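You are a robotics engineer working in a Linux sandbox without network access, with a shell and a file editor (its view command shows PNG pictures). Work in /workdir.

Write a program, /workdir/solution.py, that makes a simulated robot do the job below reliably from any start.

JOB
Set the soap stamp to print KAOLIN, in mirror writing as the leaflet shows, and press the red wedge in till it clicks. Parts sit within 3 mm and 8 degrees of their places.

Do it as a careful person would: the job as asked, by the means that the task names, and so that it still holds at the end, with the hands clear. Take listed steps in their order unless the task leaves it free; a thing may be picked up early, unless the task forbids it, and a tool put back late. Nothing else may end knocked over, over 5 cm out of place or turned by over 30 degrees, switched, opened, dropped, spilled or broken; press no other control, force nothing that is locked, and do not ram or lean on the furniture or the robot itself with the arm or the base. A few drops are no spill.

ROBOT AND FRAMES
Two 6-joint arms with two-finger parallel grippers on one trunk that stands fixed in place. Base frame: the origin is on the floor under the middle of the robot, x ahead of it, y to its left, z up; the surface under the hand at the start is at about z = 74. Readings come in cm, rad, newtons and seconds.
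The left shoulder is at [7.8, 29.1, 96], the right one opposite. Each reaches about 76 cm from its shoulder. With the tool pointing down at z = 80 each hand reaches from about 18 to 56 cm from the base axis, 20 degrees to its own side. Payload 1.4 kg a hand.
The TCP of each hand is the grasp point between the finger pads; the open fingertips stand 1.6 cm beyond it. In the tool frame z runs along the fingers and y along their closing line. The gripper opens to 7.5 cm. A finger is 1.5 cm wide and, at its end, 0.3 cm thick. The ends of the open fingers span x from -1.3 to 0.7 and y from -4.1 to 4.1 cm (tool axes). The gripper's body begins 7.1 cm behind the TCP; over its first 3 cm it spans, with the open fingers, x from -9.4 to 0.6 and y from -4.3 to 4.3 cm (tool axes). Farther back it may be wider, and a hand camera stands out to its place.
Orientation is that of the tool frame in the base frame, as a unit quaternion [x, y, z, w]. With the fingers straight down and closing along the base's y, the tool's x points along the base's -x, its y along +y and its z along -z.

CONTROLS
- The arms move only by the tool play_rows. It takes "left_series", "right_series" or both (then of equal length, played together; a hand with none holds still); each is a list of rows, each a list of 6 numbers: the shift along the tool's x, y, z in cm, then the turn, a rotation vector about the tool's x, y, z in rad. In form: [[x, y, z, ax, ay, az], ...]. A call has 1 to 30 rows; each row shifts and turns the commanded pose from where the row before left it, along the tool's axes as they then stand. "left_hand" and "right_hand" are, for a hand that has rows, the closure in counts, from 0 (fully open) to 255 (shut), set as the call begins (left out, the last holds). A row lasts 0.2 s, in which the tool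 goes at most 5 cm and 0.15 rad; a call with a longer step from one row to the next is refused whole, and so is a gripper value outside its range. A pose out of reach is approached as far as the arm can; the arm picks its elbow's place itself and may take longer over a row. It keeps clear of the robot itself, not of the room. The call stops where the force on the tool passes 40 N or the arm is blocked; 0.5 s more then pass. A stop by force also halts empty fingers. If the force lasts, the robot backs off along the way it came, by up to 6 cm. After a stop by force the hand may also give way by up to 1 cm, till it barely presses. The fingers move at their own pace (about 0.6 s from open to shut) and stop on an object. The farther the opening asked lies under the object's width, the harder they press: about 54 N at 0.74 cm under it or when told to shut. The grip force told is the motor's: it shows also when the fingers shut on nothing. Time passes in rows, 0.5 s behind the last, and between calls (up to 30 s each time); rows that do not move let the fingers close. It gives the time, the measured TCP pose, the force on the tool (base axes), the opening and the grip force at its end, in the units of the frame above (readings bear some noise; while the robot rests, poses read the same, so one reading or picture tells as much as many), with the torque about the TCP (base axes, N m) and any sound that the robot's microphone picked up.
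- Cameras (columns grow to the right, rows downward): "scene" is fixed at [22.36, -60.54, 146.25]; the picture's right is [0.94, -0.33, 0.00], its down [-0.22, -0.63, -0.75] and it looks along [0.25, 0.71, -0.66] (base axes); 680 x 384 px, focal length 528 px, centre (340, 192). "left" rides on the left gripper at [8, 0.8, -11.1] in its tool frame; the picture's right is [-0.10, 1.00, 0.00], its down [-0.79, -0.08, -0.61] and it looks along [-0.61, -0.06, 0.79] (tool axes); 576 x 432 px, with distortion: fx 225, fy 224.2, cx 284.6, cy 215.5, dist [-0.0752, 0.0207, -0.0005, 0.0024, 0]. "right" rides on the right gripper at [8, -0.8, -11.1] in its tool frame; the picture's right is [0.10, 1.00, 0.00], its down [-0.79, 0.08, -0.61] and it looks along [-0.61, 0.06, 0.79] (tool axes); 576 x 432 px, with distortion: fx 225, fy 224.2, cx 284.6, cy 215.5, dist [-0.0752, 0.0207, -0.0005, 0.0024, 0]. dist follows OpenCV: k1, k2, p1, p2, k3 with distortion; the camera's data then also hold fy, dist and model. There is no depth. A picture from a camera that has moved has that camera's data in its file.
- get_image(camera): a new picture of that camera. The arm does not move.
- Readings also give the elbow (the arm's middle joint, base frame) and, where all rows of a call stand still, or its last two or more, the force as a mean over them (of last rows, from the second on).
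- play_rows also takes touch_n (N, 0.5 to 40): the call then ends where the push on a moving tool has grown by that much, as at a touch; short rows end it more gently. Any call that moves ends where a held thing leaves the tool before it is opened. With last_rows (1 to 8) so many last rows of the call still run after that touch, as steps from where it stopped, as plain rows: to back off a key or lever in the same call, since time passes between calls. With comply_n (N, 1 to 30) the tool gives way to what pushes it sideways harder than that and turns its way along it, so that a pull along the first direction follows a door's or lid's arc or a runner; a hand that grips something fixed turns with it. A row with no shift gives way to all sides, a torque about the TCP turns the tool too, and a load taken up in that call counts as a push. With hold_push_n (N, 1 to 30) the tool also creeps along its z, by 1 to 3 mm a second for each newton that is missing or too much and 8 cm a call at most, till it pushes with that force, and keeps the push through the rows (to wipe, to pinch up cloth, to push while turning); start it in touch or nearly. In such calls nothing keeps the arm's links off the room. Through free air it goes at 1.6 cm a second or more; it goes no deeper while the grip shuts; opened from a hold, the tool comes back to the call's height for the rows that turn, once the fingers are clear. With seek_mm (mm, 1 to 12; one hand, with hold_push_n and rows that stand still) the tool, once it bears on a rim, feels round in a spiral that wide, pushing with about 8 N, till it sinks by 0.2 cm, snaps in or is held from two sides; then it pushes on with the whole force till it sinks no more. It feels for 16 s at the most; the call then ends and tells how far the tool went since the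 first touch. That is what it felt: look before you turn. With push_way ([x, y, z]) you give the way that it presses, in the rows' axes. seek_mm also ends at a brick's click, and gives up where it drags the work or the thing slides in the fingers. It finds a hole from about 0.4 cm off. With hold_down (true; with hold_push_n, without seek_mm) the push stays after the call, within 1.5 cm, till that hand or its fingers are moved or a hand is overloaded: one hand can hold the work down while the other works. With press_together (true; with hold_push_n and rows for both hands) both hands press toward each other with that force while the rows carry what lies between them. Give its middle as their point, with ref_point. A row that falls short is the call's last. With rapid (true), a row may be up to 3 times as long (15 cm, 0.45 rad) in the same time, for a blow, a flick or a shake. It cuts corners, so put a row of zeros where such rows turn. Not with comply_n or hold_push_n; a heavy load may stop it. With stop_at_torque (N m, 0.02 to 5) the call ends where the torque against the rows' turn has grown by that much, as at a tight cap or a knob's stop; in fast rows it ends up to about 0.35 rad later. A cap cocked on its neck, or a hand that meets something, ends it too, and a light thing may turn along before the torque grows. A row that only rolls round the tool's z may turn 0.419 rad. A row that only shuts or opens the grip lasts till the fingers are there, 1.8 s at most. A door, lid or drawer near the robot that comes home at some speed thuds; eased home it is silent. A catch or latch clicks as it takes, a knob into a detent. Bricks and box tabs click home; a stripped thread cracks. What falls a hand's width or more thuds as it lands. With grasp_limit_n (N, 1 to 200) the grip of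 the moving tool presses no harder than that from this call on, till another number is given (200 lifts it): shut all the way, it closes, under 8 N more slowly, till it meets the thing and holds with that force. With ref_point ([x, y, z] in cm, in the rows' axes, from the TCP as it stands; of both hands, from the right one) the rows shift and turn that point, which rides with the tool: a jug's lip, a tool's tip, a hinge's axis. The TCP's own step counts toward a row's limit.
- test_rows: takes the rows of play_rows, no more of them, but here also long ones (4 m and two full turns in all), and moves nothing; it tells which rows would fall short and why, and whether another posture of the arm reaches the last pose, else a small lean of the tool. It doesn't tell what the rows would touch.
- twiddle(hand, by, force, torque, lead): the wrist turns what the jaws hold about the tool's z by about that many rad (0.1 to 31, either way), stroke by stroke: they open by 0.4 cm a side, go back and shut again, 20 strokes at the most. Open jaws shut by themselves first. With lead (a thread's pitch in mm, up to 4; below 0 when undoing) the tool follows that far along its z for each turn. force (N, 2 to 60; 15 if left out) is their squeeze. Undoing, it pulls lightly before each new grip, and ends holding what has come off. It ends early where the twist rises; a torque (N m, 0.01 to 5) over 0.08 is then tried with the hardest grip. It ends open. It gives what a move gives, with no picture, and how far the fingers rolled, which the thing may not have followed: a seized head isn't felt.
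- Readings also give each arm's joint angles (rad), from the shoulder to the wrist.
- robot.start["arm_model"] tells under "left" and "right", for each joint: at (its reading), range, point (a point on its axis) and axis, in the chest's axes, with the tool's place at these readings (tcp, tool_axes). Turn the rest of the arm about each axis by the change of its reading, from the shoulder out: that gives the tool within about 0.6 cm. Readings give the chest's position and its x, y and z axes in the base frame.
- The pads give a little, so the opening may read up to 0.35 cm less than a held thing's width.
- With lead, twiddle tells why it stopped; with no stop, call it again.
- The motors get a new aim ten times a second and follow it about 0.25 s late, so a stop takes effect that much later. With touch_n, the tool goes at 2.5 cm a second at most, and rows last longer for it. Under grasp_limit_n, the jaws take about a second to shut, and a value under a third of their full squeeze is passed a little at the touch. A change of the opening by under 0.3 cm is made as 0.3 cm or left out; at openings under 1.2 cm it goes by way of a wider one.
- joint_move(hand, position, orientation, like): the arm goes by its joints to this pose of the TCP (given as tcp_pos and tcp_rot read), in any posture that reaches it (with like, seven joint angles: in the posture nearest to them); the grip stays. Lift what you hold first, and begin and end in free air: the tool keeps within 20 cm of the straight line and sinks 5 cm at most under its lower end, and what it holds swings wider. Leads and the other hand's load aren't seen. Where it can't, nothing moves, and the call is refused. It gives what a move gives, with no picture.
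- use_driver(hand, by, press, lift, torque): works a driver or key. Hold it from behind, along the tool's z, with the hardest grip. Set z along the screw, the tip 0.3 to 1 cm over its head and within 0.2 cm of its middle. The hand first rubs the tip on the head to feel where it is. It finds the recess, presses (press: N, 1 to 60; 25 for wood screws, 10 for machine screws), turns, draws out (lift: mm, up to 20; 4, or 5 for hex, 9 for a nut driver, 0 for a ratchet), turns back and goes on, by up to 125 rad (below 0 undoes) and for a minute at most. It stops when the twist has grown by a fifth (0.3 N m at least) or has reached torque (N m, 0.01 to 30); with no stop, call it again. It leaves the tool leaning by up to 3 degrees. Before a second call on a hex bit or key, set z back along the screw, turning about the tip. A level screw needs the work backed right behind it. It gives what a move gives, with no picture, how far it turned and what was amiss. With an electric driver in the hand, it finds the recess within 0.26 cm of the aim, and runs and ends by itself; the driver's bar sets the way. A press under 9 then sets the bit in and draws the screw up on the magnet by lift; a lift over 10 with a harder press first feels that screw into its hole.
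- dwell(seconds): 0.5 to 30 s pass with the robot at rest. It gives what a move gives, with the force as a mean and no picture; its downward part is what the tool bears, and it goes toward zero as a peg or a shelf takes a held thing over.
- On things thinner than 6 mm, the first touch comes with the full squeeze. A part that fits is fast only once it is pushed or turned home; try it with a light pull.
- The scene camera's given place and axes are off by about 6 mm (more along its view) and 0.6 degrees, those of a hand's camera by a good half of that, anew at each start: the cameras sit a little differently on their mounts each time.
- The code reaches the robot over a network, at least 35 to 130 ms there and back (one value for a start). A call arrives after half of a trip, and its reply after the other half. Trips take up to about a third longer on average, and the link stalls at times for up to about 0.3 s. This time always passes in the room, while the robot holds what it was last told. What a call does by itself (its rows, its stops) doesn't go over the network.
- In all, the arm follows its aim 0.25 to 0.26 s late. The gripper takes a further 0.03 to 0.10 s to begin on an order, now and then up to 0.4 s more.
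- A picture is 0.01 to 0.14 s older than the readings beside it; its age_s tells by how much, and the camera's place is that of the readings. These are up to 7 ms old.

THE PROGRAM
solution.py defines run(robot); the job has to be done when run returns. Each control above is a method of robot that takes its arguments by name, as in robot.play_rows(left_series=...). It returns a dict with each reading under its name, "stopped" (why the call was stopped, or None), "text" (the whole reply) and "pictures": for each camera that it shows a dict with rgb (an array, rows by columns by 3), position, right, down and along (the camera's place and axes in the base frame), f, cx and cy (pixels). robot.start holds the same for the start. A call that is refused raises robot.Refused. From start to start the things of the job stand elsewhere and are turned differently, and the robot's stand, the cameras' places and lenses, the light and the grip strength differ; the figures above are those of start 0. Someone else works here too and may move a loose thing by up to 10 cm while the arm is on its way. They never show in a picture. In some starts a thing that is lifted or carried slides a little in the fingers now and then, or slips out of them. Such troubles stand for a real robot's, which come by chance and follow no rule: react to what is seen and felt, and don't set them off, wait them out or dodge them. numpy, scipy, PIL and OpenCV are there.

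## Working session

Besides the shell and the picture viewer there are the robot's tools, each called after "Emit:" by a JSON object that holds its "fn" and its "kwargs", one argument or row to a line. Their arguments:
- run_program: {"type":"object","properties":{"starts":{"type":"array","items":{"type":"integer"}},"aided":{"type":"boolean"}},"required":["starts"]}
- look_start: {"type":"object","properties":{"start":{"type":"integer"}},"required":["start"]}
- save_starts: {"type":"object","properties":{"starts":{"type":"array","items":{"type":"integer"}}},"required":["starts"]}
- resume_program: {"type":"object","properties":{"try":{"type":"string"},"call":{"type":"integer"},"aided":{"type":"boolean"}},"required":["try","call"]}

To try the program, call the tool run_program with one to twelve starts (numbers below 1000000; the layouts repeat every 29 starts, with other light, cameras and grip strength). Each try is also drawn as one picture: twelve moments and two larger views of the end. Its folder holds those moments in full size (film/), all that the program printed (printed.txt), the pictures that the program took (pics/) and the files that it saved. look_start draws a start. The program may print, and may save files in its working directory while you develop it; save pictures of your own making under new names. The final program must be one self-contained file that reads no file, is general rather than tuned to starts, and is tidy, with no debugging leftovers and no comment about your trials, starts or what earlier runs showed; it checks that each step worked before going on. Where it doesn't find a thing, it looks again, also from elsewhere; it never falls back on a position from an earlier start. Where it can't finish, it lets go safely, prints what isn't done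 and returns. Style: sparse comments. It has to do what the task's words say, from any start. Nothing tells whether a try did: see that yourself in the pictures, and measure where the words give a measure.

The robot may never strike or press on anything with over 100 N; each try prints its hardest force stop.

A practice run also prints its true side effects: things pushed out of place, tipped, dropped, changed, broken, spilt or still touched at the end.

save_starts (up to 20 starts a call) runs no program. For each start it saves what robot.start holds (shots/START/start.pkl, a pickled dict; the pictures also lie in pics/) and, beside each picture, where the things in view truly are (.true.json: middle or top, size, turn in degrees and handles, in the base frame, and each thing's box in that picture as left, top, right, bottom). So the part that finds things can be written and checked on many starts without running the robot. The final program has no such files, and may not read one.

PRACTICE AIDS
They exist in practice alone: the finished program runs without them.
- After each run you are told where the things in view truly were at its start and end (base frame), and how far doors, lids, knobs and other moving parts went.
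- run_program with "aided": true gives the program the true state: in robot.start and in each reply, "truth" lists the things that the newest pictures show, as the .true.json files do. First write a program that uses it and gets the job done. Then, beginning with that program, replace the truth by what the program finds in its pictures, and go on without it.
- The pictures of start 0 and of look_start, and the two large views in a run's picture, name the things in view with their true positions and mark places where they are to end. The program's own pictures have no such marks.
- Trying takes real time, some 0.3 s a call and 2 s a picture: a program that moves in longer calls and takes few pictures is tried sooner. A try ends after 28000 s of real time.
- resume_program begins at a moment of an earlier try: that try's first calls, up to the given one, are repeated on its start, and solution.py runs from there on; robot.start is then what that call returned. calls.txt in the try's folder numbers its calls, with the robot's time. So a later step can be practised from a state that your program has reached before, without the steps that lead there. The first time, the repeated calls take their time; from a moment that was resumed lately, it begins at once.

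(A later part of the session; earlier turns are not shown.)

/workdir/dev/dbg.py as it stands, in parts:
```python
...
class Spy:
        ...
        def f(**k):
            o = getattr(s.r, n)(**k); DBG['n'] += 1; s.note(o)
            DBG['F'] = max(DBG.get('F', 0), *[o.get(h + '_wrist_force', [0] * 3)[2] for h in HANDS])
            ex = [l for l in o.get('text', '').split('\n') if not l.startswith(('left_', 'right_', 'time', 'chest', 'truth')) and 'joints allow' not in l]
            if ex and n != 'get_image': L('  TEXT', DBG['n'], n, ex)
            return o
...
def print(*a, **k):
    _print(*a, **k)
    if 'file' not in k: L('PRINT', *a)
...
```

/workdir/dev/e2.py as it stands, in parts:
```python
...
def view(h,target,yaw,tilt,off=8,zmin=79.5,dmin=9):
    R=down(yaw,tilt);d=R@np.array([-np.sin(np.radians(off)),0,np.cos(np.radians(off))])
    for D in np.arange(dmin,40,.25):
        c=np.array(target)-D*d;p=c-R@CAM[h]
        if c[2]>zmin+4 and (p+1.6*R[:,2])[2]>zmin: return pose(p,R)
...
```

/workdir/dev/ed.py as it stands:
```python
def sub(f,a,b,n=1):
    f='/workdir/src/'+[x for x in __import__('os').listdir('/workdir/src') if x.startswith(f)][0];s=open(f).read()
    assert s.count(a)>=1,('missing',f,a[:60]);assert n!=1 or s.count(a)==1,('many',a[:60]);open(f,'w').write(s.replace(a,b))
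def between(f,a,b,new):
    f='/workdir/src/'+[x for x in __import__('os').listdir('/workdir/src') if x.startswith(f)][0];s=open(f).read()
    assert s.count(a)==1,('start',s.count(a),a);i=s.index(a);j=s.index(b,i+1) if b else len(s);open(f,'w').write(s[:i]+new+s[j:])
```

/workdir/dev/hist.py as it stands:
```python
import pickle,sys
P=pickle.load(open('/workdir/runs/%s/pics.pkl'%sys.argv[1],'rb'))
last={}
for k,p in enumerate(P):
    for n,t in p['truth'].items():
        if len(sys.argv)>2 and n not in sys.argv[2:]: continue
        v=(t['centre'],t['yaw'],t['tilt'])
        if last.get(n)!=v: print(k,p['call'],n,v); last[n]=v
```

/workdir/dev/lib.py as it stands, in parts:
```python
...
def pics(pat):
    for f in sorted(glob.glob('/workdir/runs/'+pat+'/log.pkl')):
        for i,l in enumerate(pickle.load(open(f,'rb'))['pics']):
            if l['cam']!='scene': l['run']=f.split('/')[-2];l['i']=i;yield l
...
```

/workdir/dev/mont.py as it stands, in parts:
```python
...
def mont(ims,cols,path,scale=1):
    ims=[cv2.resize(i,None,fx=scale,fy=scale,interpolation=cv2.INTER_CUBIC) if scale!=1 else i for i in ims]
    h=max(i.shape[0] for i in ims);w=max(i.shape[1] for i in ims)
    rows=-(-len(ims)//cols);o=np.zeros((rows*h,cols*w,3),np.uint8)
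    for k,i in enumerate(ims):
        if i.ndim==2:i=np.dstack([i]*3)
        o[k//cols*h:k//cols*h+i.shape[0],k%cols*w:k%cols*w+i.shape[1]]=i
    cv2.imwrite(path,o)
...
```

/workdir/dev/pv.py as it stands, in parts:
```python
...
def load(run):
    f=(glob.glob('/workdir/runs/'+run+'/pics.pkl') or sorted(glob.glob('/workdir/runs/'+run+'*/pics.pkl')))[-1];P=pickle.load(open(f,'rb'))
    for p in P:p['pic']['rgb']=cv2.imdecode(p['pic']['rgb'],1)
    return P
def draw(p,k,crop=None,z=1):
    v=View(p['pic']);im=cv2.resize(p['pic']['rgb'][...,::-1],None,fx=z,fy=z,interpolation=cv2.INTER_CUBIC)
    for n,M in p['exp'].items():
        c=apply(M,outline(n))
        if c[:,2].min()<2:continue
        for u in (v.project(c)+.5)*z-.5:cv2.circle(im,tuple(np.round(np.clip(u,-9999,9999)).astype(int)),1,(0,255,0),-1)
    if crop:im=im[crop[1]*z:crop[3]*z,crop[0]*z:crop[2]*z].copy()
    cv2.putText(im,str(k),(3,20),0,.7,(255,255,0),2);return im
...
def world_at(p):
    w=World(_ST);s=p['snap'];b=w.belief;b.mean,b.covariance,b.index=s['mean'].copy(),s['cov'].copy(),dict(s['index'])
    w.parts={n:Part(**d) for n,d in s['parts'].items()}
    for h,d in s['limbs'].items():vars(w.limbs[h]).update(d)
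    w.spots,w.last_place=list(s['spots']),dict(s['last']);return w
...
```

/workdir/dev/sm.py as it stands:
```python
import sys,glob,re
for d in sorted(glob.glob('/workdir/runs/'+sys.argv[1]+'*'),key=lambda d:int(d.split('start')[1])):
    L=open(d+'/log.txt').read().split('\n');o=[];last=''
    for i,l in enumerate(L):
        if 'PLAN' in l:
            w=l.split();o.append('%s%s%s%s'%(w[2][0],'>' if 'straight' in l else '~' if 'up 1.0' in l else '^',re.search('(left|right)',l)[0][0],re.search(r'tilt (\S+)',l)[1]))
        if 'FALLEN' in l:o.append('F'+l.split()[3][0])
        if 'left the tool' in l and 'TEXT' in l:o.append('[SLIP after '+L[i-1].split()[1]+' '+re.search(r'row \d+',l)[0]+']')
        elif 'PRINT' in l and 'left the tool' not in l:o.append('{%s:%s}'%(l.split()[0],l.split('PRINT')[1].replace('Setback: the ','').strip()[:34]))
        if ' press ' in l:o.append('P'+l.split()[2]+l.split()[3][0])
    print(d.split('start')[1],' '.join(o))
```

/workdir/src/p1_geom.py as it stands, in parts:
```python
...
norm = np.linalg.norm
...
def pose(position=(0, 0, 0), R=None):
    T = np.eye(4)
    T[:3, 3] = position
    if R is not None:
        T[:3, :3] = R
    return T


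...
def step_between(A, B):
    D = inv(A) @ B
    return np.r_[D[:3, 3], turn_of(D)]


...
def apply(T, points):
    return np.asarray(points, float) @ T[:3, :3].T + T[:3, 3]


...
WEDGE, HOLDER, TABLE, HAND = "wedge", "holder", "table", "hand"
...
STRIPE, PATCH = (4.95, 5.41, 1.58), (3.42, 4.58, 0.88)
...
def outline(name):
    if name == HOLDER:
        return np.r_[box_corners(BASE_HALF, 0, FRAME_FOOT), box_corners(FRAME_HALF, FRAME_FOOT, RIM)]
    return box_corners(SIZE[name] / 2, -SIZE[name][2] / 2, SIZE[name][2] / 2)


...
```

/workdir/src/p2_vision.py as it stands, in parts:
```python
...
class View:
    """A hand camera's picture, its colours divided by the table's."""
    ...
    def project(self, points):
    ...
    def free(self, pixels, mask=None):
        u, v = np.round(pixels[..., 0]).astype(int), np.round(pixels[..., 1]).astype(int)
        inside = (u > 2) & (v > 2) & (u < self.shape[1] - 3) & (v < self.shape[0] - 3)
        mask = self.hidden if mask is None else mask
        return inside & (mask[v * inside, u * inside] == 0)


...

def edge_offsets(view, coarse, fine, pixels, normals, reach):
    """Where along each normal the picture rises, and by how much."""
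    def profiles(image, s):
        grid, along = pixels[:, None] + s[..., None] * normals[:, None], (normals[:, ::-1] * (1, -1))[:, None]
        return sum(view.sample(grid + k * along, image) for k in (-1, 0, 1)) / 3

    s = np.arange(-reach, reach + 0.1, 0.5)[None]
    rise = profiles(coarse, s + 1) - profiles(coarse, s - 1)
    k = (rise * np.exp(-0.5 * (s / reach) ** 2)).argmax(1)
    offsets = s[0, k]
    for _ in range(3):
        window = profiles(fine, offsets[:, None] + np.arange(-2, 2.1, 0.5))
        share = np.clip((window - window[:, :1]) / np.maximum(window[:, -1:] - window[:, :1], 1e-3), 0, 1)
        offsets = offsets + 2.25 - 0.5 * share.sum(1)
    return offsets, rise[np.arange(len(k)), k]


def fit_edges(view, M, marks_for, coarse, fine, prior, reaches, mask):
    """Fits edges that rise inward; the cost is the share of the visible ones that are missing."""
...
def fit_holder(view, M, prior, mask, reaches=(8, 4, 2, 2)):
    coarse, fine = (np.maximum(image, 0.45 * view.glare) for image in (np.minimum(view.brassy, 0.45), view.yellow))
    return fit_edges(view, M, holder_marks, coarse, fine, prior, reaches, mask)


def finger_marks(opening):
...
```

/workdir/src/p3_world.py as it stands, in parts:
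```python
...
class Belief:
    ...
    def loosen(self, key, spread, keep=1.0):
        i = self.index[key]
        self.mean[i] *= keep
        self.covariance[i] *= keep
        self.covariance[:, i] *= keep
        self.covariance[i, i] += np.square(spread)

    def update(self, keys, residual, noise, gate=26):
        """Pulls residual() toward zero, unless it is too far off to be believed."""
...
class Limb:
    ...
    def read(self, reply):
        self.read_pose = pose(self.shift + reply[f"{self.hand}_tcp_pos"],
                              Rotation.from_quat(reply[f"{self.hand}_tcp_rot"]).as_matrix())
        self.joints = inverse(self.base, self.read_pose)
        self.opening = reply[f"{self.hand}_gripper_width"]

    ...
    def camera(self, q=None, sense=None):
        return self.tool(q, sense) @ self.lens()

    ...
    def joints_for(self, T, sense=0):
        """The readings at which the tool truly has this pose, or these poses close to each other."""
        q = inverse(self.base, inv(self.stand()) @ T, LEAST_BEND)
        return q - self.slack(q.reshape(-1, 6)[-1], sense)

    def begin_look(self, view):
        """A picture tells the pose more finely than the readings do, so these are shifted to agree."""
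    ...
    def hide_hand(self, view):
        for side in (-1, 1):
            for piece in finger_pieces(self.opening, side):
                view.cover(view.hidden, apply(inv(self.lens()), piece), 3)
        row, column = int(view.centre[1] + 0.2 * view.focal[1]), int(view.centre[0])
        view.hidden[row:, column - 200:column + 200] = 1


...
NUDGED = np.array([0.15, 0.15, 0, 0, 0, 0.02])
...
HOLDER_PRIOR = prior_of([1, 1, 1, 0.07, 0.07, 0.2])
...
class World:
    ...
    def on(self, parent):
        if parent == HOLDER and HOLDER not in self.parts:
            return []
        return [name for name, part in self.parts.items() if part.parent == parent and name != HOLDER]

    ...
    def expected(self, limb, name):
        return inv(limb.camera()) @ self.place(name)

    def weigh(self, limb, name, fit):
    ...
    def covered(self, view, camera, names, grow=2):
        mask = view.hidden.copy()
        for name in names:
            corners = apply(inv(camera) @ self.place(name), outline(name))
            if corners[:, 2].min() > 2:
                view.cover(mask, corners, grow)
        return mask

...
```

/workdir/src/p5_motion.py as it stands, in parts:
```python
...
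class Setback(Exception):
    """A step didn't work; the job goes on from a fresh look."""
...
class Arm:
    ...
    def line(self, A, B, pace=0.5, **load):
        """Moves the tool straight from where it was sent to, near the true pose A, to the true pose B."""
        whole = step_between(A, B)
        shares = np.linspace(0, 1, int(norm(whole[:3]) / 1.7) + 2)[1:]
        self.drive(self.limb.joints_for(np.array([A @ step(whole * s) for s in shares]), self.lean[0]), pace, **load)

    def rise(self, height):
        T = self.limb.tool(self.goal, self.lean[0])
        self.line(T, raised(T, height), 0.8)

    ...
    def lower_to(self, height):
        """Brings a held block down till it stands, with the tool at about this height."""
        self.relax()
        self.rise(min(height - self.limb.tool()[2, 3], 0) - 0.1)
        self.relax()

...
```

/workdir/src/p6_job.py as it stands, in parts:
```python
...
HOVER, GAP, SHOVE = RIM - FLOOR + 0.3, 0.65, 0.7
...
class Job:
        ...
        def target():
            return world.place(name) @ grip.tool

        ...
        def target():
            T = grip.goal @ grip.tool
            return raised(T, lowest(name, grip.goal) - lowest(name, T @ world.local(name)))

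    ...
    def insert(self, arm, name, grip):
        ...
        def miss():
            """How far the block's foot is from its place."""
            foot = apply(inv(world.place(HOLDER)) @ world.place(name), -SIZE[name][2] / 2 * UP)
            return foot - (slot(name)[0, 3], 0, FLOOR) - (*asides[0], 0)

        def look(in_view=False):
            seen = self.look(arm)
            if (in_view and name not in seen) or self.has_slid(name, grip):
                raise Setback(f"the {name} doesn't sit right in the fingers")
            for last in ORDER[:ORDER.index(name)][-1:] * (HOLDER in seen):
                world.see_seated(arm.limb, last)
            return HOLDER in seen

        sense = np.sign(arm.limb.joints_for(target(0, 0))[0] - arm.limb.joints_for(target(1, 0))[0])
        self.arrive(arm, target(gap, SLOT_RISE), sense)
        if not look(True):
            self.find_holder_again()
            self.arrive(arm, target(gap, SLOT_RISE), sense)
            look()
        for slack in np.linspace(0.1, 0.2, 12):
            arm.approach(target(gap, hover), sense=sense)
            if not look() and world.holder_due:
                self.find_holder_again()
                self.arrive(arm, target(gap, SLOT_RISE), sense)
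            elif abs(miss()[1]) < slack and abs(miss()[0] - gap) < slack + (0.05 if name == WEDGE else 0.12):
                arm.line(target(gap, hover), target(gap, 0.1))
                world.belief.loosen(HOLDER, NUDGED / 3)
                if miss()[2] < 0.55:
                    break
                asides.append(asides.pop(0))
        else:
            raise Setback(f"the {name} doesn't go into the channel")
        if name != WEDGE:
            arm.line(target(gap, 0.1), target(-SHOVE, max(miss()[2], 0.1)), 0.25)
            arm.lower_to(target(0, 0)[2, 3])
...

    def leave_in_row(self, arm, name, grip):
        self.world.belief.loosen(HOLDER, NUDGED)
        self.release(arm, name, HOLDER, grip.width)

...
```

```bash
cd /workdir && python3 dev/sm.py 046 | cut -c1-420; awk '/PLAN N/{c++} c==1' runs/046_start96/log.txt | head -24 | cut -c1-190; python3 dev/hist.py 046_start96 N
```

```text
91 N>l10 I~r10 I>l20 L~r44 L>l20 O>l20 A>l20 K~r10 K>l20 w>l20 P20T {545:Done: the stamp reads KAOLIN in mi} {550:calls 264 pics 64 time 549.7 cpu 2}
95 N>l20 I~r30 I>l20 L>l20 O>r20 A~l30 A>l10 K>l10 w~l44 w>l20 P18T {548:Done: the stamp reads KAOLIN in mi} {556:calls 259 pics 63 time 556.4 cpu 2}
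96 N>l-0 {202:N isn't in the channel} FT N^l20 N^r44 {300:N isn't where it was} FF FF {471:N isn't to be found} FF {630:N isn't to be found} {630:Not done: the wedge, and the lette} {636:calls 242 pics 76 time 635.6 cpu 5}
98 N>r20 I>r20 L>r20 O>r10 A>l20 K~r20 K>l20 w>l20 P16T {504:Done: the stamp reads KAOLIN in mi} {509:calls 238 pics 57 time 509.0 cpu 2}
99 {66:holder has moved} N>l-0 [SLIP after squeeze row 9] FT N^l20 N^r44 [SLIP after line row 4] FT N^r44 N>r20 {442:N isn't in the channel} {555:N isn't to be found} {678:N isn't to be found} {678:Not done: the wedge, and the lette} {683:calls 260 pics 70 time 682.7 cpu 5}
100 N>r10 I>r20 L~l20 L>r20 O>r10 A~r30 A>r10 K>r10 w~l30 w>r10 P16T {561:Done: the stamp reads KAOLIN in mi} {566:calls 263 pics 65 time 566.0 cpu 3}
101 N>r0 I>l20 L~r44 L>l20 [SLIP after squeeze row 9] FT L^l44 {285:fingers met something over the L} L^r44 L^l44 {355:L isn't where it was} FT L^l44 {419:L isn't where it was} FT L^l44 {483:L isn't where it was} FT L^l44 {544:L isn't where it was} FT L^r44 L>r20 O>r20 A~l10 A>r20 K~l10 K>r20 w>r20 P16T {979:Done: the stamp reads KAOLIN in mi} {984:calls 416 pics 101 time 984.4 cpu }
102 N>l20 I>l-0 L>l20 O~l38 O>l10 A~l44 A>l10 K~r10 K>l20 w>l0 {519:wedge doesn't sit right in the fin} w>l10 {544:wedge isn't where it was} FT w^r44 w>l20 [SLIP after squeeze row 9] FT w^r44 w>l10 P17T {841:Done: the stamp reads KAOLIN in mi} {846:calls 366 pics 87 time 845.8 cpu 3}
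103 N~l50 {81:fingers met something over the N} N~l50 {125:N has slid in the fingers} N>r10 I>r20 L>r20 O>r10 A~l10 A>r10 K~l10 K>r10 w>r20 P19T {614:Done: the stamp reads KAOLIN in mi} {618:calls 278 pics 70 time 618.5 cpu 3}
104 N>r-0 I>r10 L~r10 L>r10 O~l20 {236:O has moved} O~l30 O>r10 A>r20 K~l30 K>r10 w~l30 w>r10 P16T {577:Done: the stamp reads KAOLIN in mi} {581:calls 273 pics 64 time 581.3 cpu 3}
105 N>l10 I>l10 L~l30 {163:L has slid in the fingers} L>l10 O>l10 A>l10 K~l44 K>l10 w>l10 P19T {476:Done: the stamp reads KAOLIN in mi} {480:calls 229 pics 56 time 479.8 cpu 2}
106 N>l10 I>l10 L>l20 O>l10 A>l10 K>l10 w~l44 {412:wedge has slid in the fingers} w>r10 P17T {499:Done: the stamp reads KAOLIN in mi} {504:calls 240 pics 60 time 504.3 cpu 2}
   50 PLAN N call 22 straight left tilt -0 merit 5.9 at [48.07 14.55] q [-0.37  1.05  1.09  0.94 -0.    0.31]
   59   approach [ 0.01  0.15 -0.26] bias [-3 -2 -5  5 -3 -4]
   59   pic 10 l ANTh h:0.29 
   64   approach [-0.02  0.08 -0.07] bias [-4 -1 -9  8 -4 -6]
   64   pic 11 l   
   64   track N True 
   66   line [ 0.  0. -2.] err [ 0.08 -0.    0.07] F [-0.6, -0.2, 1.1]
   68   squeeze 1.95 19.8
   70   line [0. 0. 5.] err [ 0.06  0.05 -0.23] F [0.2, 0.3, -1.1]
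   80   approach [-0.04  0.04 -0.25] bias [-4 -8 -4  4 -3 -4]
   80   pic 12 l Nh N:0.13 h:0.04  grip [-0.03 -0.01 -0.65] rel [ 0.52 -0.1   3.25] [-1.  1.  0.] TRUE [-0.94 -0.    3.3 ] yaw 0 tilt 1
   84   approach [-0.27  0.03 -0.11] bias [-3 -6 -9  5 -2 -6]
   84   pic 13 l Nh N:0.13 h:0.07  grip [-0.02 -0.   -0.49] rel [ 0.6  -0.28  1.06] [-0.  0. -0.] TRUE [-0.91 -0.2   1.2 ] yaw -1 tilt 1
   88   approach [-0.16  0.01 -0.08] bias [ -2  -4 -14   8  -1  -4]
   88   pic 14 l Nh N:0.13 h:0.04  grip [-0.02  0.   -0.51] rel [ 0.64 -0.17  1.07] [-0.  0.  0.] TRUE [-0.83 -0.09  1.2 ] yaw -1 tilt 0
   92   approach [ 0.1  -0.03 -0.04] bias [ -2  -7 -10   6  -1  -4]
   92   pic 15 l Nh N:0.13 h:0.05  grip [-0.02  0.01 -0.43] rel [0.63 0.08 1.09] [-0.  0.  0.] TRUE [-0.86  0.21  1.3 ] yaw -1 tilt 0
   94   line [ 0.   0.  -1.1] err [0.04 0.02 0.55] F [-1.6, 1.3, 5.1]
   98   approach [-0.01  0.1  -0.08] bias [ -3  -7 -12   8  -2  -5]
   98   pic 16 l Nh N:0.13 h:0.07  grip [-0.02  0.01 -0.35] rel [ 0.43 -0.05  1.1 ] [-0.  0.  0.] TRUE [-1.04 -0.01  1.3 ] yaw -1 tilt 0
  100   line [ 0.   0.  -1.1] err [0.01 0.04 0.52] F [-0.7, 0.8, 5.0]
  104   approach [-0.09 -0.14  0.03] bias [ -2  -7 -12   8  -3  -2]
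  104   pic 17 l Nh N:0.13 h:0.04  grip [-0.03  0.01 -0.3 ] rel [0.62 0.08 1.24] [-0.  0.  0.] TRUE [-0.85  0.11  1.5 ] yaw -1 tilt 0
  106   line [ 0.   0.  -1.1] err [-0.03 -0.13  0.54] F [0.7, 0.9, 3.8]
0 0 N ([49.3, 15.4, 75.2], 141.0, 0)
12 34 N ([44.1, 10.6, 81.2], -97.0, 1)
13 36 N ([43.9, 10.6, 79.1], -98.0, 1)
14 38 N ([44.0, 10.5, 79.1], -98.0, 0)
15 40 N ([44.3, 10.5, 79.2], -98.0, 0)
16 43 N ([44.1, 10.7, 79.2], -98.0, 0)
17 46 N ([44.2, 10.5, 79.4], -98.0, 0)
18 49 N ([44.0, 10.7, 79.3], -98.0, 0)
19 52 N ([44.3, 10.8, 79.3], -98.0, 0)
20 55 N ([44.1, 10.3, 79.4], -98.0, 0)
21 58 N ([44.0, 10.4, 79.3], -98.0, 0)
22 61 N ([44.1, 10.6, 79.3], -98.0, 1)
23 64 N ([44.4, 10.6, 79.4], -98.0, 1)
24 67 N ([43.9, 10.5, 79.3], -98.0, 0)
25 75 N ([45.7, 17.2, 74.7], -140.0, 90)
36 114 N ([35.2, 9.8, 79.3], 50.0, 90)
37 123 N ([35.2, 9.8, 74.7], 151.0, 90)
```

```bash
cd /workdir && awk '/PLAN N/{c++} c==3' runs/046_start99/log.txt | head -22 | cut -c1-190; python3 dev/hist.py 046_start99 N
```

```text
  228 PLAN N call 92 stage [37. -9.] up -0.0>1.0 right tilt 44 merit 4.5 at [48.84  2.27] q [ 0.53  0.92  1.5   0.14 -0.58 -0.65]
  244   approach [ 0.04 -0.39 -0.79] bias [  4 -12   1  -1  -5  -3]
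  244   pic 25 r h h:0.14 
  244   track N True 
  249   approach [-0.19 -0.29 -0.09] bias [ 5 -8 -9  3 -7 -2]
  249   pic 26 r h h:0.16 
  249   track N True 
  253   approach [-0.05  0.   -0.13] bias [ 5 -9 -9  3 -7 -3]
  253   pic 27 r h h:0.15 
  253   track N True 
  256   line [ 0.  0. -2.] err [-0.03  0.05  0.06] F [0.2, -0.2, 1.2]
  257   squeeze 1.35 22.0
  260   line [0. 0. 5.] err [ 0.04 -0.01 -0.26] F [-0.7, -0.1, -2.1]
  262   TEXT 105 play_rows ['stopped in row 4 (right hand): the held thing left the tool; the commanded pose is now the measured one']
  262 PRINT Setback: the right arm stopped: stopped in row 4 (right hand): the held thing left the tool; the commanded pose is now the measured one
  268  inspect [47.67  2.22] (30,)
  274   approach [-0.22  0.25  0.34] bias [ -2  -3  -8   0 -10  -5]
  274   pic 28 r EO  
  274  inspect [49.17  2.72] (19, 0, 6.0)
  282   approach [-0.13  0.09  0.1 ] bias [ -4   0 -10   0  -7  -5]
  282   pic 29 r h h:0.00 
  282  inspect [48.92  2.97] (19, 1.7, 6.0)
0 0 N ([52.2, 13.3, 75.2], -121.0, 0)
18 66 N ([54.1, 11.7, 75.0], -130.0, 90)
24 88 N ([48.6, 3.4, 79.9], 170.0, 90)
25 97 N ([48.6, 3.3, 75.0], 170.0, 90)
28 113 N ([48.7, 3.4, 75.0], 170.0, 90)
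34 137 N ([33.8, -5.3, 80.2], -159.0, 11)
35 145 N ([34.1, -4.6, 75.2], -158.0, 0)
37 153 N ([41.5, 6.7, 81.6], -99.0, 1)
38 155 N ([41.4, 6.7, 79.2], -100.0, 1)
39 163 N ([41.4, 6.7, 77.4], -104.0, 90)
```

```bash
cd /workdir && awk '/PLAN N/{c++} c==5' runs/046_start99/log.txt | head -22 | cut -c1-190; grep -n "pic [0-9] " runs/046_start96/log.txt | cut -c1-100; cat > tmp/t.py <<'EOF'
import sys;sys.path.insert(0,'/workdir/dev')
from pv import *
A=load('046_start96');B=load('046_start99')
mont([draw(A[k],k,(135,0,435,270),2) for k in (10,12,13)]+[draw(B[k],k,(135,0,435,270),2) for k in (37,38,39)],3,'tmp/a.png',.7)
EOF
python3 tmp/t.py
```

```text
  356 PLAN N call 141 straight right tilt 20 merit 7.5 at [33.79 -5.45] q [0.75 0.53 2.08 0.19 0.11 0.41]
  366   approach [ 0.03 -0.18 -0.01] bias [ -5  -1 -16   7  -8  -7]
  366   pic 35 r Nh h:0.14 
  371   approach [ 0.02  0.11 -0.04] bias [ -5  -3 -13   5  -7  -8]
  371   pic 36 r h h:0.19 
  371   track N True 
  374   line [ 0.  0. -2.] err [ 0.02  0.01 -0.02] F [0.8, -0.3, 1.6]
  375   squeeze 1.95 22.2
  378   line [0. 0. 5.] err [0.28 0.27 0.38] F [0.6, 0.0, -2.2]
  385   approach [ 0.08 -0.03  0.09] bias [ -5  -2 -12   4 -11  -6]
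  385   pic 37 r Nh N:0.08 h:0.27  grip [0.01 0.03 0.34] rel [0.8  0.09 3.63] [ 0. -0.  0.] TRUE [1.04 0.14 3.7 ] yaw 0 tilt 1
  389   approach [-0.05 -0.17  0.01] bias [ -4  -1 -13   2 -10  -8]
  389   pic 38 r Nh N:0.07 h:0.24  grip [0.01 0.04 0.7 ] rel [ 0.79 -0.05  1.18] [-0. -0. -0.] TRUE [1.06 0.04 1.3 ] yaw -1 tilt 1
  391   line [-0.  -0.  -1.1] err [-0.02  0.49  0.41] F [0.6, -0.6, 0.9]
  395   line [0.2 1.3 0.4] err [0.08 0.15 0.33] F [-3.6, -3.4, -0.4]
  397   line [ 0.  0. -1.] err [ 0.13 -0.01  0.94] F [-0.5, -0.1, 6.0]
  402   line [0. 0. 5.] err [0.2  0.03 0.09] F [-0.1, -0.3, -1.9]
  402   pic 39 r h h:0.25 
  402   seated N False [0. 0.] TRUE [ 1.06  0.04 -0.5 ] yaw -5 tilt 90
  402  inspect [41.17  3.4 ] (24, None)
  408   approach [0.13 0.14 0.15] bias [ -5   3 -15   9 -12  -7]
  408   pic 40 r Oh h:0.06 
1:    0   pic 0 l h h:0.04 
2:    3   pic 1 r Khw h:0.13 
3:   13   pic 2 l AOTh h:0.18 w:0.06! w:0.11! 
4:   17   pic 3 l AKLOThw h:0.25 K:0.05! w:0.04! 
5:   21   pic 4 l EIKLNOh h:0.15 N:0.17 
6:   25   pic 5 l AEILNOTh h:0.27 T:0.16 
7:   34   pic 6 r h h:0.07 K:0.10! w:0.07! 
8:   38   pic 7 r h h:0.06 w:0.05! L:0.11! 
9:   41   pic 8 r EKh h:0.11 K:0.10! E:0.09! L:0.11! N:0.12! A:0.10! T:0.11! 
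10:   46   pic 9 r EKh h:0.00 
```

View /workdir/tmp/a.png

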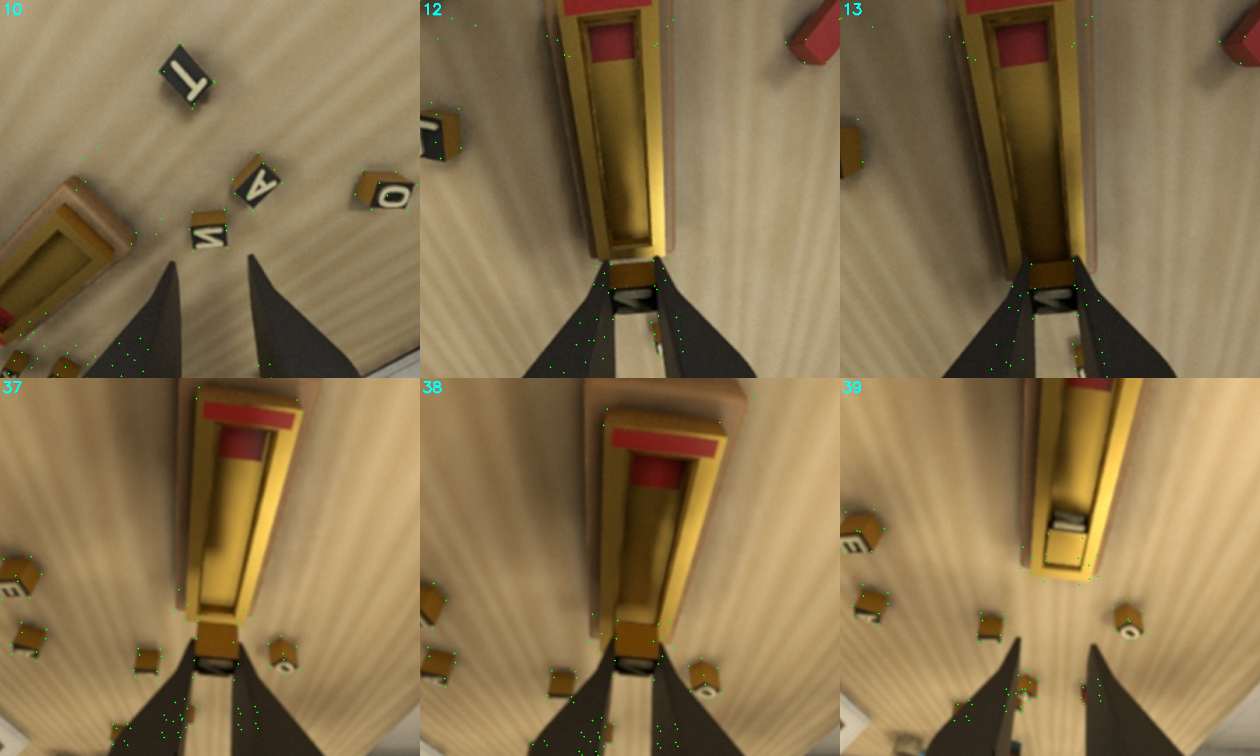

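```bash
cd /workdir && cat > dev/mkv.py <<'EOF'
from pv import *
def marks(p,k,M=None,z=3,half=80):
    w=world_at(p);limb=w.limbs[p['hand']];v=View(p['pic']);limb.begin_look(v);limb.hide_hand(v)
    v.hidden=w.covered(v,limb.camera(),w.on(p['hand']),3);mask=w.covered(v,limb.camera(),w.on(HOLDER)+w.on(TABLE))
    M=p['exp'][HOLDER] if HOLDER not in w.parts else w.expected(limb,HOLDER)
    eo=edge_offsets;last={}
    def spy(view,c,f,pixels,normals,reach):
        r=eo(view,c,f,pixels,normals,reach);last.update(px=pixels,n=normals,o=r[0],rise=r[1]);return r
    fit_edges.__globals__['edge_offsets']=spy;f=fit_holder(v,M,HOLDER_PRIOR,mask);fit_edges.__globals__['edge_offsets']=eo
    im=cv2.resize(p['pic']['rgb'][...,::-1],None,fx=z,fy=z,interpolation=cv2.INTER_CUBIC)
    for px,n,o,r in zip(*last.values()):
        cv2.circle(im,tuple(np.round((px+.5)*z).astype(int)),2,(255,0,0) if r<.12 else (0,255,0) if abs(o)<.8 else (0,0,255),-1)
    c=np.clip(last['px'].mean(0).astype(int),half,(576-half,432-half))
    im=im[(c[1]-half)*z:(c[1]+half)*z,(c[0]-half)*z:(c[0]+half)*z].copy();cv2.putText(im,'%d %.2f'%(k,f.cost),(3,20),0,.7,(255,255,0),2);return im
EOF
cat > tmp/t.py <<'EOF'
import sys;sys.path.insert(0,'/workdir/dev')
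from mkv import *
A=load('046_start96');B=load('046_start99')
mont([marks(A[k],k) for k in (0,1,3,12)]+[marks(B[k],k) for k in (35,37,38,39)],4,'tmp/a.png',.7)
EOF
python3 tmp/t.py
```

```text
(no output)
```

View /workdir/tmp/a.png

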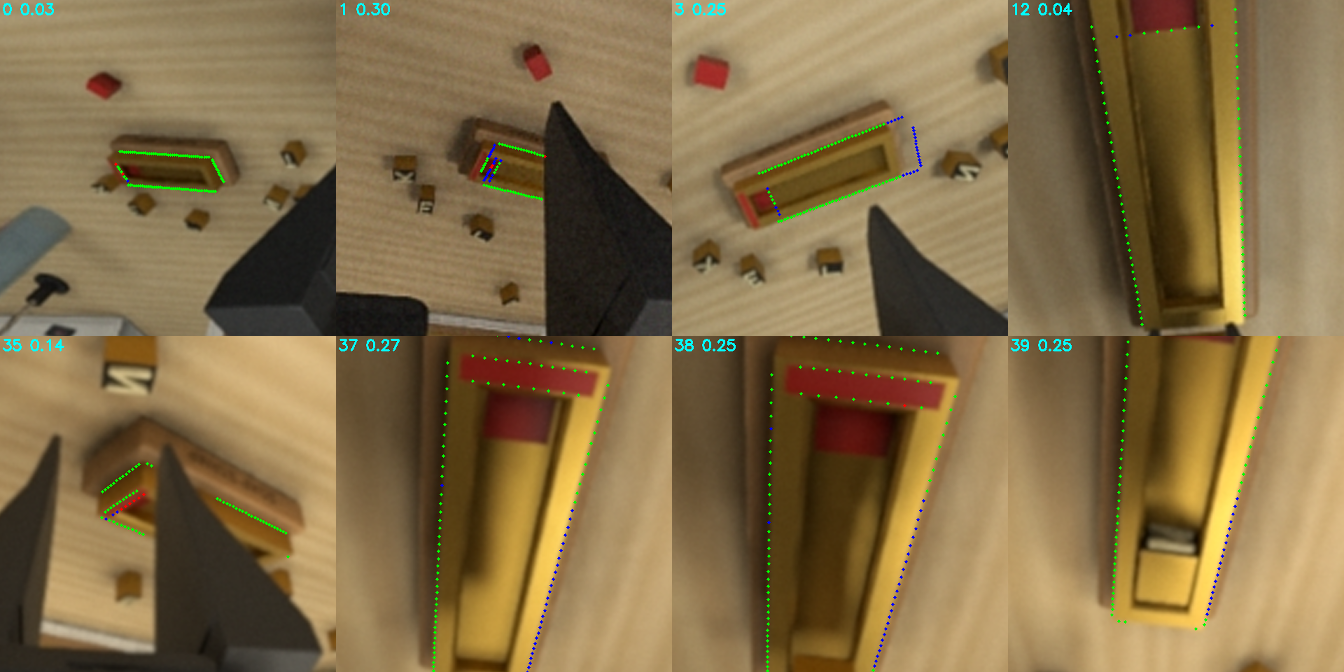

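```bash
cd /workdir && cat > dev/hf.py <<'EOF'
from pv import *
import time
C=[];t0=0;odd=[]
for f in sorted(glob.glob('/workdir/runs/04[06]_start*/pics.pkl')):
    run=f.split('/')[-2];P=load(run)
    for k,p in enumerate(P):
        if HOLDER not in p['snap']['parts'] or (k>9 and k%2):continue
        w=world_at(p);limb=w.limbs[p['hand']];v=View(p['pic']);limb.begin_look(v);limb.hide_hand(v)
        v.hidden=w.covered(v,limb.camera(),w.on(p['hand']),3)
        mask=w.covered(v,limb.camera(),w.on(HOLDER)+w.on(TABLE));M=w.expected(limb,HOLDER)
        if norm(M[:3,3])>50 or v.free(v.project(apply(M,outline(HOLDER)))).sum()<2:continue
        t=time.time();f=fit_holder(v,M,HOLDER_PRIOR,mask);t0+=time.time()-t
        if f.total<30:continue
        ok=f.cost<.3 and w.weigh(limb,HOLDER,f);C.append((f.cost,ok))
        dx=step_between(p['exp'][HOLDER],f.pose)[0] if HOLDER in p['exp'] else 0
        if f.cost<.3 and abs(dx)>.8:odd.append('%s/%d:%.1f,%.2f%s'%(run[1:3]+run[9:],k,dx,f.cost,'' if ok else '!'))
C=np.array(C);print(len(C),'ok',C[:,1].mean().round(3),'cost pct',np.percentile(C[:,0],[50,75,90,95]),'t',t0/len(C));print(*odd)
EOF
python3 dev/hf.py
cat > tmp/e.py <<'EOF'
import sys;sys.path.insert(0,'/workdir/dev')
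from ed import *
between('p2','def fit_holder(','def finger_marks(',
'''def fit_holder(view, M, prior, mask):
    """The red patch in the channel passes for the stripe, so the fit is also tried that far to either side."""
    coarse = np.minimum(np.maximum(view.brassy, 1.2 * view.yellow), 0.45)
    coarse, fine = (np.maximum(image, 0.45 * view.glare) for image in (coarse, view.yellow))
    best, *shifted = (fit_edges(view, M @ pose((k * (STRIPE[0] - PATCH[0]), 0, 0)), holder_marks, coarse, fine, prior,
                                (8, 4, 2, 2), mask) for k in (0, 1, -1))
    for fit in shifted:
        if fit.cost < best.cost - 0.06 and fit.total * (1 - fit.cost) > best.total * (1 - best.cost) + 3:
            best = fit
    return best


''')
EOF
python3 tmp/e.py; python3 dev/hf.py
```

```text
650 ok 0.946 cost pct [0.021 0.074 0.163 0.313] t 0.00894042235154372
4092/8:-0.8,0.07 4093/1:2.1,0.23 46102/6:1.7,0.00 4699/44:-1.1,0.08
650 ok 0.946 cost pct [0.017 0.065 0.123 0.221] t 0.02647892951965332
4092/8:-0.8,0.07 4092/56:-1.0,0.28 46102/1:1.3,0.00 46102/3:1.3,0.03 46102/6:1.7,0.00 46103/3:-2.3,0.05 46103/4:-2.0,0.09 4696/2:2.0,0.00 4696/3:1.5,0.00! 4696/4:1.6,0.02! 4696/5:1.7,0.00! 4696/10:1.7,0.01! 4696/20:1.5,0.04! 4696/38:-1.9,0.02! 4696/40:-1.7,0.02! 4696/58:-1.8,0.05! 4699/44:-1.1,0.08
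```

```bash
cd /workdir && cat > tmp/e.py <<'EOF'
import sys;sys.path.insert(0,'/workdir/dev')
from ed import *
sub('p2','if fit.cost < best.cost - 0.06 and','if fit.cost < min(best.cost - 0.06, 0.15) and')
between('p6','''                arm.line(target(gap, hover), target(gap, 0.1))
''','    def leave_in_row(','''                if went_in():
                    return self.leave_in_row(arm, name, grip)
                asides.append(asides.pop(0))
        raise Setback(f"the {name} doesn't go into the channel")

''')
sub('p6','''        sense = np.sign(arm.limb.joints_for(target(0, 0))[0]''','''        def went_in():
            arm.line(target(gap, hover), target(gap, 0.1))
            if miss()[2] > 0.3:
                arm.rise(-miss()[2])
            if miss()[2] < 0.5 and name != WEDGE:
                arm.line(target(gap, 0.1), target(-SHOVE, np.clip(miss()[2], 0.1, 0.25)), 0.25)
                arm.lower_to(target(0, 0)[2, 3])
            world.belief.loosen(HOLDER, NUDGED / 3)
            return miss()[2] < 0.5

        sense = np.sign(arm.limb.joints_for(target(0, 0))[0]''')
EOF
python3 tmp/e.py; grep -h -B3 "line \[ *-\?0\. *-\?0\. *5\.\]" runs/046_start*/log.txt | python3 -c "
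import sys,re,numpy as np
R=[]
for blk in sys.stdin.read().split('--'):
    L=[l for l in blk.strip().split('\n')]
    if len(L)==4 and all(' line ' in l for l in L):
        v=[[float(x) for x in re.findall(r'-?\d+\.\d*',l)] for l in L[:3]]
        R.append((v[0][5]+.1,-v[2][2]-.1,v[2][5]-.1,v[2][8]))
R=np.array(R);print(len(R));print(np.percentile(R,[0,10,50,90,97,100],axis=0).round(2))
"; grep -h "pic [0-5] " runs/046_start103/log.txt | cut -c1-90
```

```text
65
[[-6.00e-02  1.00e-01 -1.70e-01 -9.00e-01]
 [-1.00e-02  1.00e-01 -3.00e-02  8.20e-01]
 [ 1.20e-01  3.00e-01  5.00e-02  3.60e+00]
 [ 3.10e-01  6.00e-01  2.10e-01  6.46e+00]
 [ 4.00e-01  2.90e+00  2.80e-01  8.22e+00]
 [ 5.10e-01  2.90e+00  8.40e-01  1.11e+01]]
    0   pic 0 l w  
    3   pic 1 r h h:0.00 
   11   pic 2 l AKTw  
   15   pic 3 l AIKLOThw h:0.27 
   19   pic 4 l AEILNO  
   24   pic 5 l AILT  
```

```bash
cd /workdir && grep -v "inspect\|approach" runs/046_start101/log.txt | awk '$1>=215 && $1<=420' | grep -v "pic.* [lr] [a-zA-Z]* h:0.[01]. *$" | cut -c1-165 | head -40; python3 dev/hist.py 046_start101 L | head -14
```

```text
  216   squeeze 1.95 21.2
  218   TEXT 97 play_rows ['stopped in row 9 (left hand): the held thing left the tool; the commanded pose is now the measured one']
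  218 PRINT Setback: the left arm stopped: stopped in row 9 (left hand): the held thing left the tool; the commanded pose is now the measured one
  264   FALLEN L True [40.6  -2.85 75.  ] z [ 0.16  0.99 -0.  ] x [ 0.99 -0.16  0.  ] TRUE [40.8, -3.1, 75.0] -9.0 90
  264 PLAN L call 116 stage [40.  6.] up -0.0>-0.0 left tilt 44 merit 8.5 at [39.94 -2.74] q [-0.87  0.73  1.92 -0.13 -0.45 -0.53]
  277   track L True 
  282   track L True 
  285   line [ 0.  0. -2.] err [ 0.43 -0.36  1.29] F [-5.0, 1.8, 6.7]
  285 PRINT Setback: the fingers met something over the L
  287   line [0. 0. 3.] err [ 0.4  -0.18  0.28] F [-0.3, 0.1, -1.9]
  287 PLAN L call 124 stage [40. -6.] up 0.0>0.0 right tilt 44 merit 9.0 at [39.94 -2.91] q [ 0.83  0.63  2.04 -0.09  0.57  0.74]
  290   line [0. 0. 3.] err [ 0.32 -0.06  0.29] F [-0.4, -0.1, -1.0]
  305   track L True 
  310   track L True 
  312   line [ 0.  0. -2.] err [-0.07 -0.02 -0.08] F [-0.8, 1.6, 1.3]
  314   squeeze 2.38 20.0
  317   line [0. 0. 5.] err [0.11 0.02 0.05] F [-1.2, 0.0, -1.6]
  326   pic 34 r Lh L:0.06 h:0.01  grip [ 0.23  0.1  -0.01] rel [-3.61 -6.97  1.51] [-53. -90.  90.] TRUE [-3.46 -7.16  1.6 ] yaw -61 tilt 90
  333   line [ 0.   0.  -1.7] err [0.19 0.17 0.1 ] F [0.0, -0.3, 2.5]
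  337   line [0. 0. 5.] err [0.42 0.24 0.52] F [-0.2, -0.1, -1.5]
  337 PLAN L call 142 stage [40. -6.] up -0.0>1.0 left tilt 44 merit 4.4 at [39.53 -5.63] q [-0.93  0.79  1.76  0.01 -0.52 -0.66]
  351   track L True 
  355   track L False 
  355 PRINT Setback: the L isn't where it was
  358   line [0. 0. 3.] err [ 0.28 -0.21  0.33] F [-0.4, -0.6, -1.5]
  401   FALLEN L True [40.11 -5.95 75.  ] z [-0.99  0.11  0.  ] x [0.11 0.99 0.  ] TRUE [40.5, -6.0, 75.0] 85.0 90
  401 PLAN L call 164 stage [40. -6.] up 0.0>1.0 left tilt 44 merit 4.6 at [39.45 -5.88] q [-0.94  0.79  1.76  0.01 -0.51 -0.65]
  414   track L True 
  419   track L False L:0.20! L:0.20!
  419 PRINT Setback: the L isn't where it was
0 0 L ([60.2, -2.9, 75.2], -12.0, 0)
23 83 L ([40.3, -6.1, 79.6], -11.0, 1)
24 92 L ([40.5, -5.8, 75.2], -11.0, 0)
26 105 L ([40.8, -3.1, 75.0], -9.0, 90)
34 138 L ([40.4, -6.3, 79.5], 85.0, 90)
35 147 L ([40.5, -6.0, 75.0], 85.0, 90)
61 239 L ([37.6, -9.4, 80.2], 54.0, 10)
62 247 L ([38.1, -9.1, 75.2], 54.0, 0)
64 255 L ([47.6, -2.8, 81.9], -33.0, 0)
65 257 L ([47.8, -2.6, 79.1], -33.0, 0)
66 265 L ([47.2, -2.3, 77.9], -33.0, 0)
74 293 L ([47.2, -2.2, 77.9], -34.0, 0)
92 377 L ([47.2, -2.2, 77.9], -33.0, 0)
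97 398 L ([47.2, -2.2, 77.9], -34.0, 0)
```

```bash
cd /workdir && grep -v "inspect" runs/046_start102/log.txt | awk '$1>=490 && $1<=546' | cut -c1-165; python3 dev/hist.py 046_start102 wedge | head -6
```

```text
  494   approach [ 0.22  0.2  -0.17] bias [  5 -13 -10  16   4  -3]
  494   pic 55 l hw h:0.00 
  499   approach [ 0.12 -0.03 -0.02] bias [  4 -15  -7  14   4  -3]
  499   pic 56 l   
  499   track wedge True 
  502   line [ 0.  0. -2.] err [ 0.11 -0.06  0.01] F [-0.4, -0.3, 0.7]
  503   squeeze 1.95 19.7
  506   line [0. 0. 5.] err [ 0.26 -0.24  0.57] F [-0.2, 0.7, -1.1]
  513   approach [-0.13 -0.41  0.37] bias [11 -9 -5 12  2 -3]
  513   pic 57 l hw w:0.09 h:0.00  grip [0.08 0.12 6.24] rel [ 0.07 -0.35  3.85] [ 0.  6. -0.] TRUE [ 0.12 -0.41  3.75] yaw -1 tilt 3
  513   seated K True [ 0.04 -0.  ] TRUE [-0.03  0.02  0.  ] yaw 1 tilt 0
  519   approach [-0.08 -0.02  0.01] bias [ 12  -4 -13  18   0  -3]
  519   pic 58 l hw w:0.08! w:0.08 h:0.00  grip [ 0.1   0.22 24.14] rel [ 0.03 -0.04  1.43] [ 0. 18. -0.] TRUE [ 0.15 -0.1   1.45] yaw -1 tilt 9
  519 PRINT Setback: the wedge doesn't sit right in the fingers
  521   line [0. 0. 3.] err [-0.04 -0.06  0.32] F [-0.5, 1.0, -1.3]
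  529   approach [ 0.26  0.36 -0.07] bias [  5  -5 -15  19   3  -2]
  529   pic 59 l hw w:0.12 h:0.00  grip [ 0.06  0.27 17.26] rel [ 0.07 -8.3   2.05] [ 4. -6. 60.] TRUE [ 0.05 -8.37  2.15] yaw 60 tilt 27
  533   approach [ 0.19  0.05 -0.18] bias [  2  -7 -14  22   1  -3]
  535   line [ 0.   0.  -1.7] err [ 0.05  0.07 -0.02] F [-0.3, 0.0, 3.3]
  538   line [0. 0. 5.] err [0.   0.16 0.2 ] F [-1.0, 0.1, -1.1]
  538 PLAN wedge call 241 straight left tilt 10 merit 7.6 at [39.98  0.03] q [-0.69  0.9   1.37  0.83 -0.14 -1.43]
  544   approach [-0.22  0.18 -0.26] bias [  2  -7 -23  25   0  -5]
  544   pic 60 l h h:0.00 w:0.16! w:0.16! w:0.16! 
  544   track wedge False 
  544 PRINT Setback: the wedge isn't where it was
0 0 wedge ([28.4, 10.8, 75.0], 17.0, 0)
57 231 wedge ([42.6, 7.9, 81.5], -15.0, 3)
58 233 wedge ([42.7, 8.2, 79.2], -15.0, 9)
59 237 wedge ([40.6, 0.2, 79.9], 46.0, 27)
60 245 wedge ([39.3, -1.4, 74.7], 46.0, 90)
68 274 wedge ([40.5, -0.1, 80.5], -75.0, 16)
```

```bash
cd /workdir && grep " pic " runs/046_start101/log.txt | awk '$1>=270 && $1<=420' | awk '{printf "%s:%s ",$1,$3}'; python3 dev/pv.py 046_start101 '[30,31,35,36,41,42,47,48]'
```

```text
277:30 282:31 305:32 310:33 326:34 351:35 355:36 366:37 374:38 388:39 401:40 414:41 419:42 
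```

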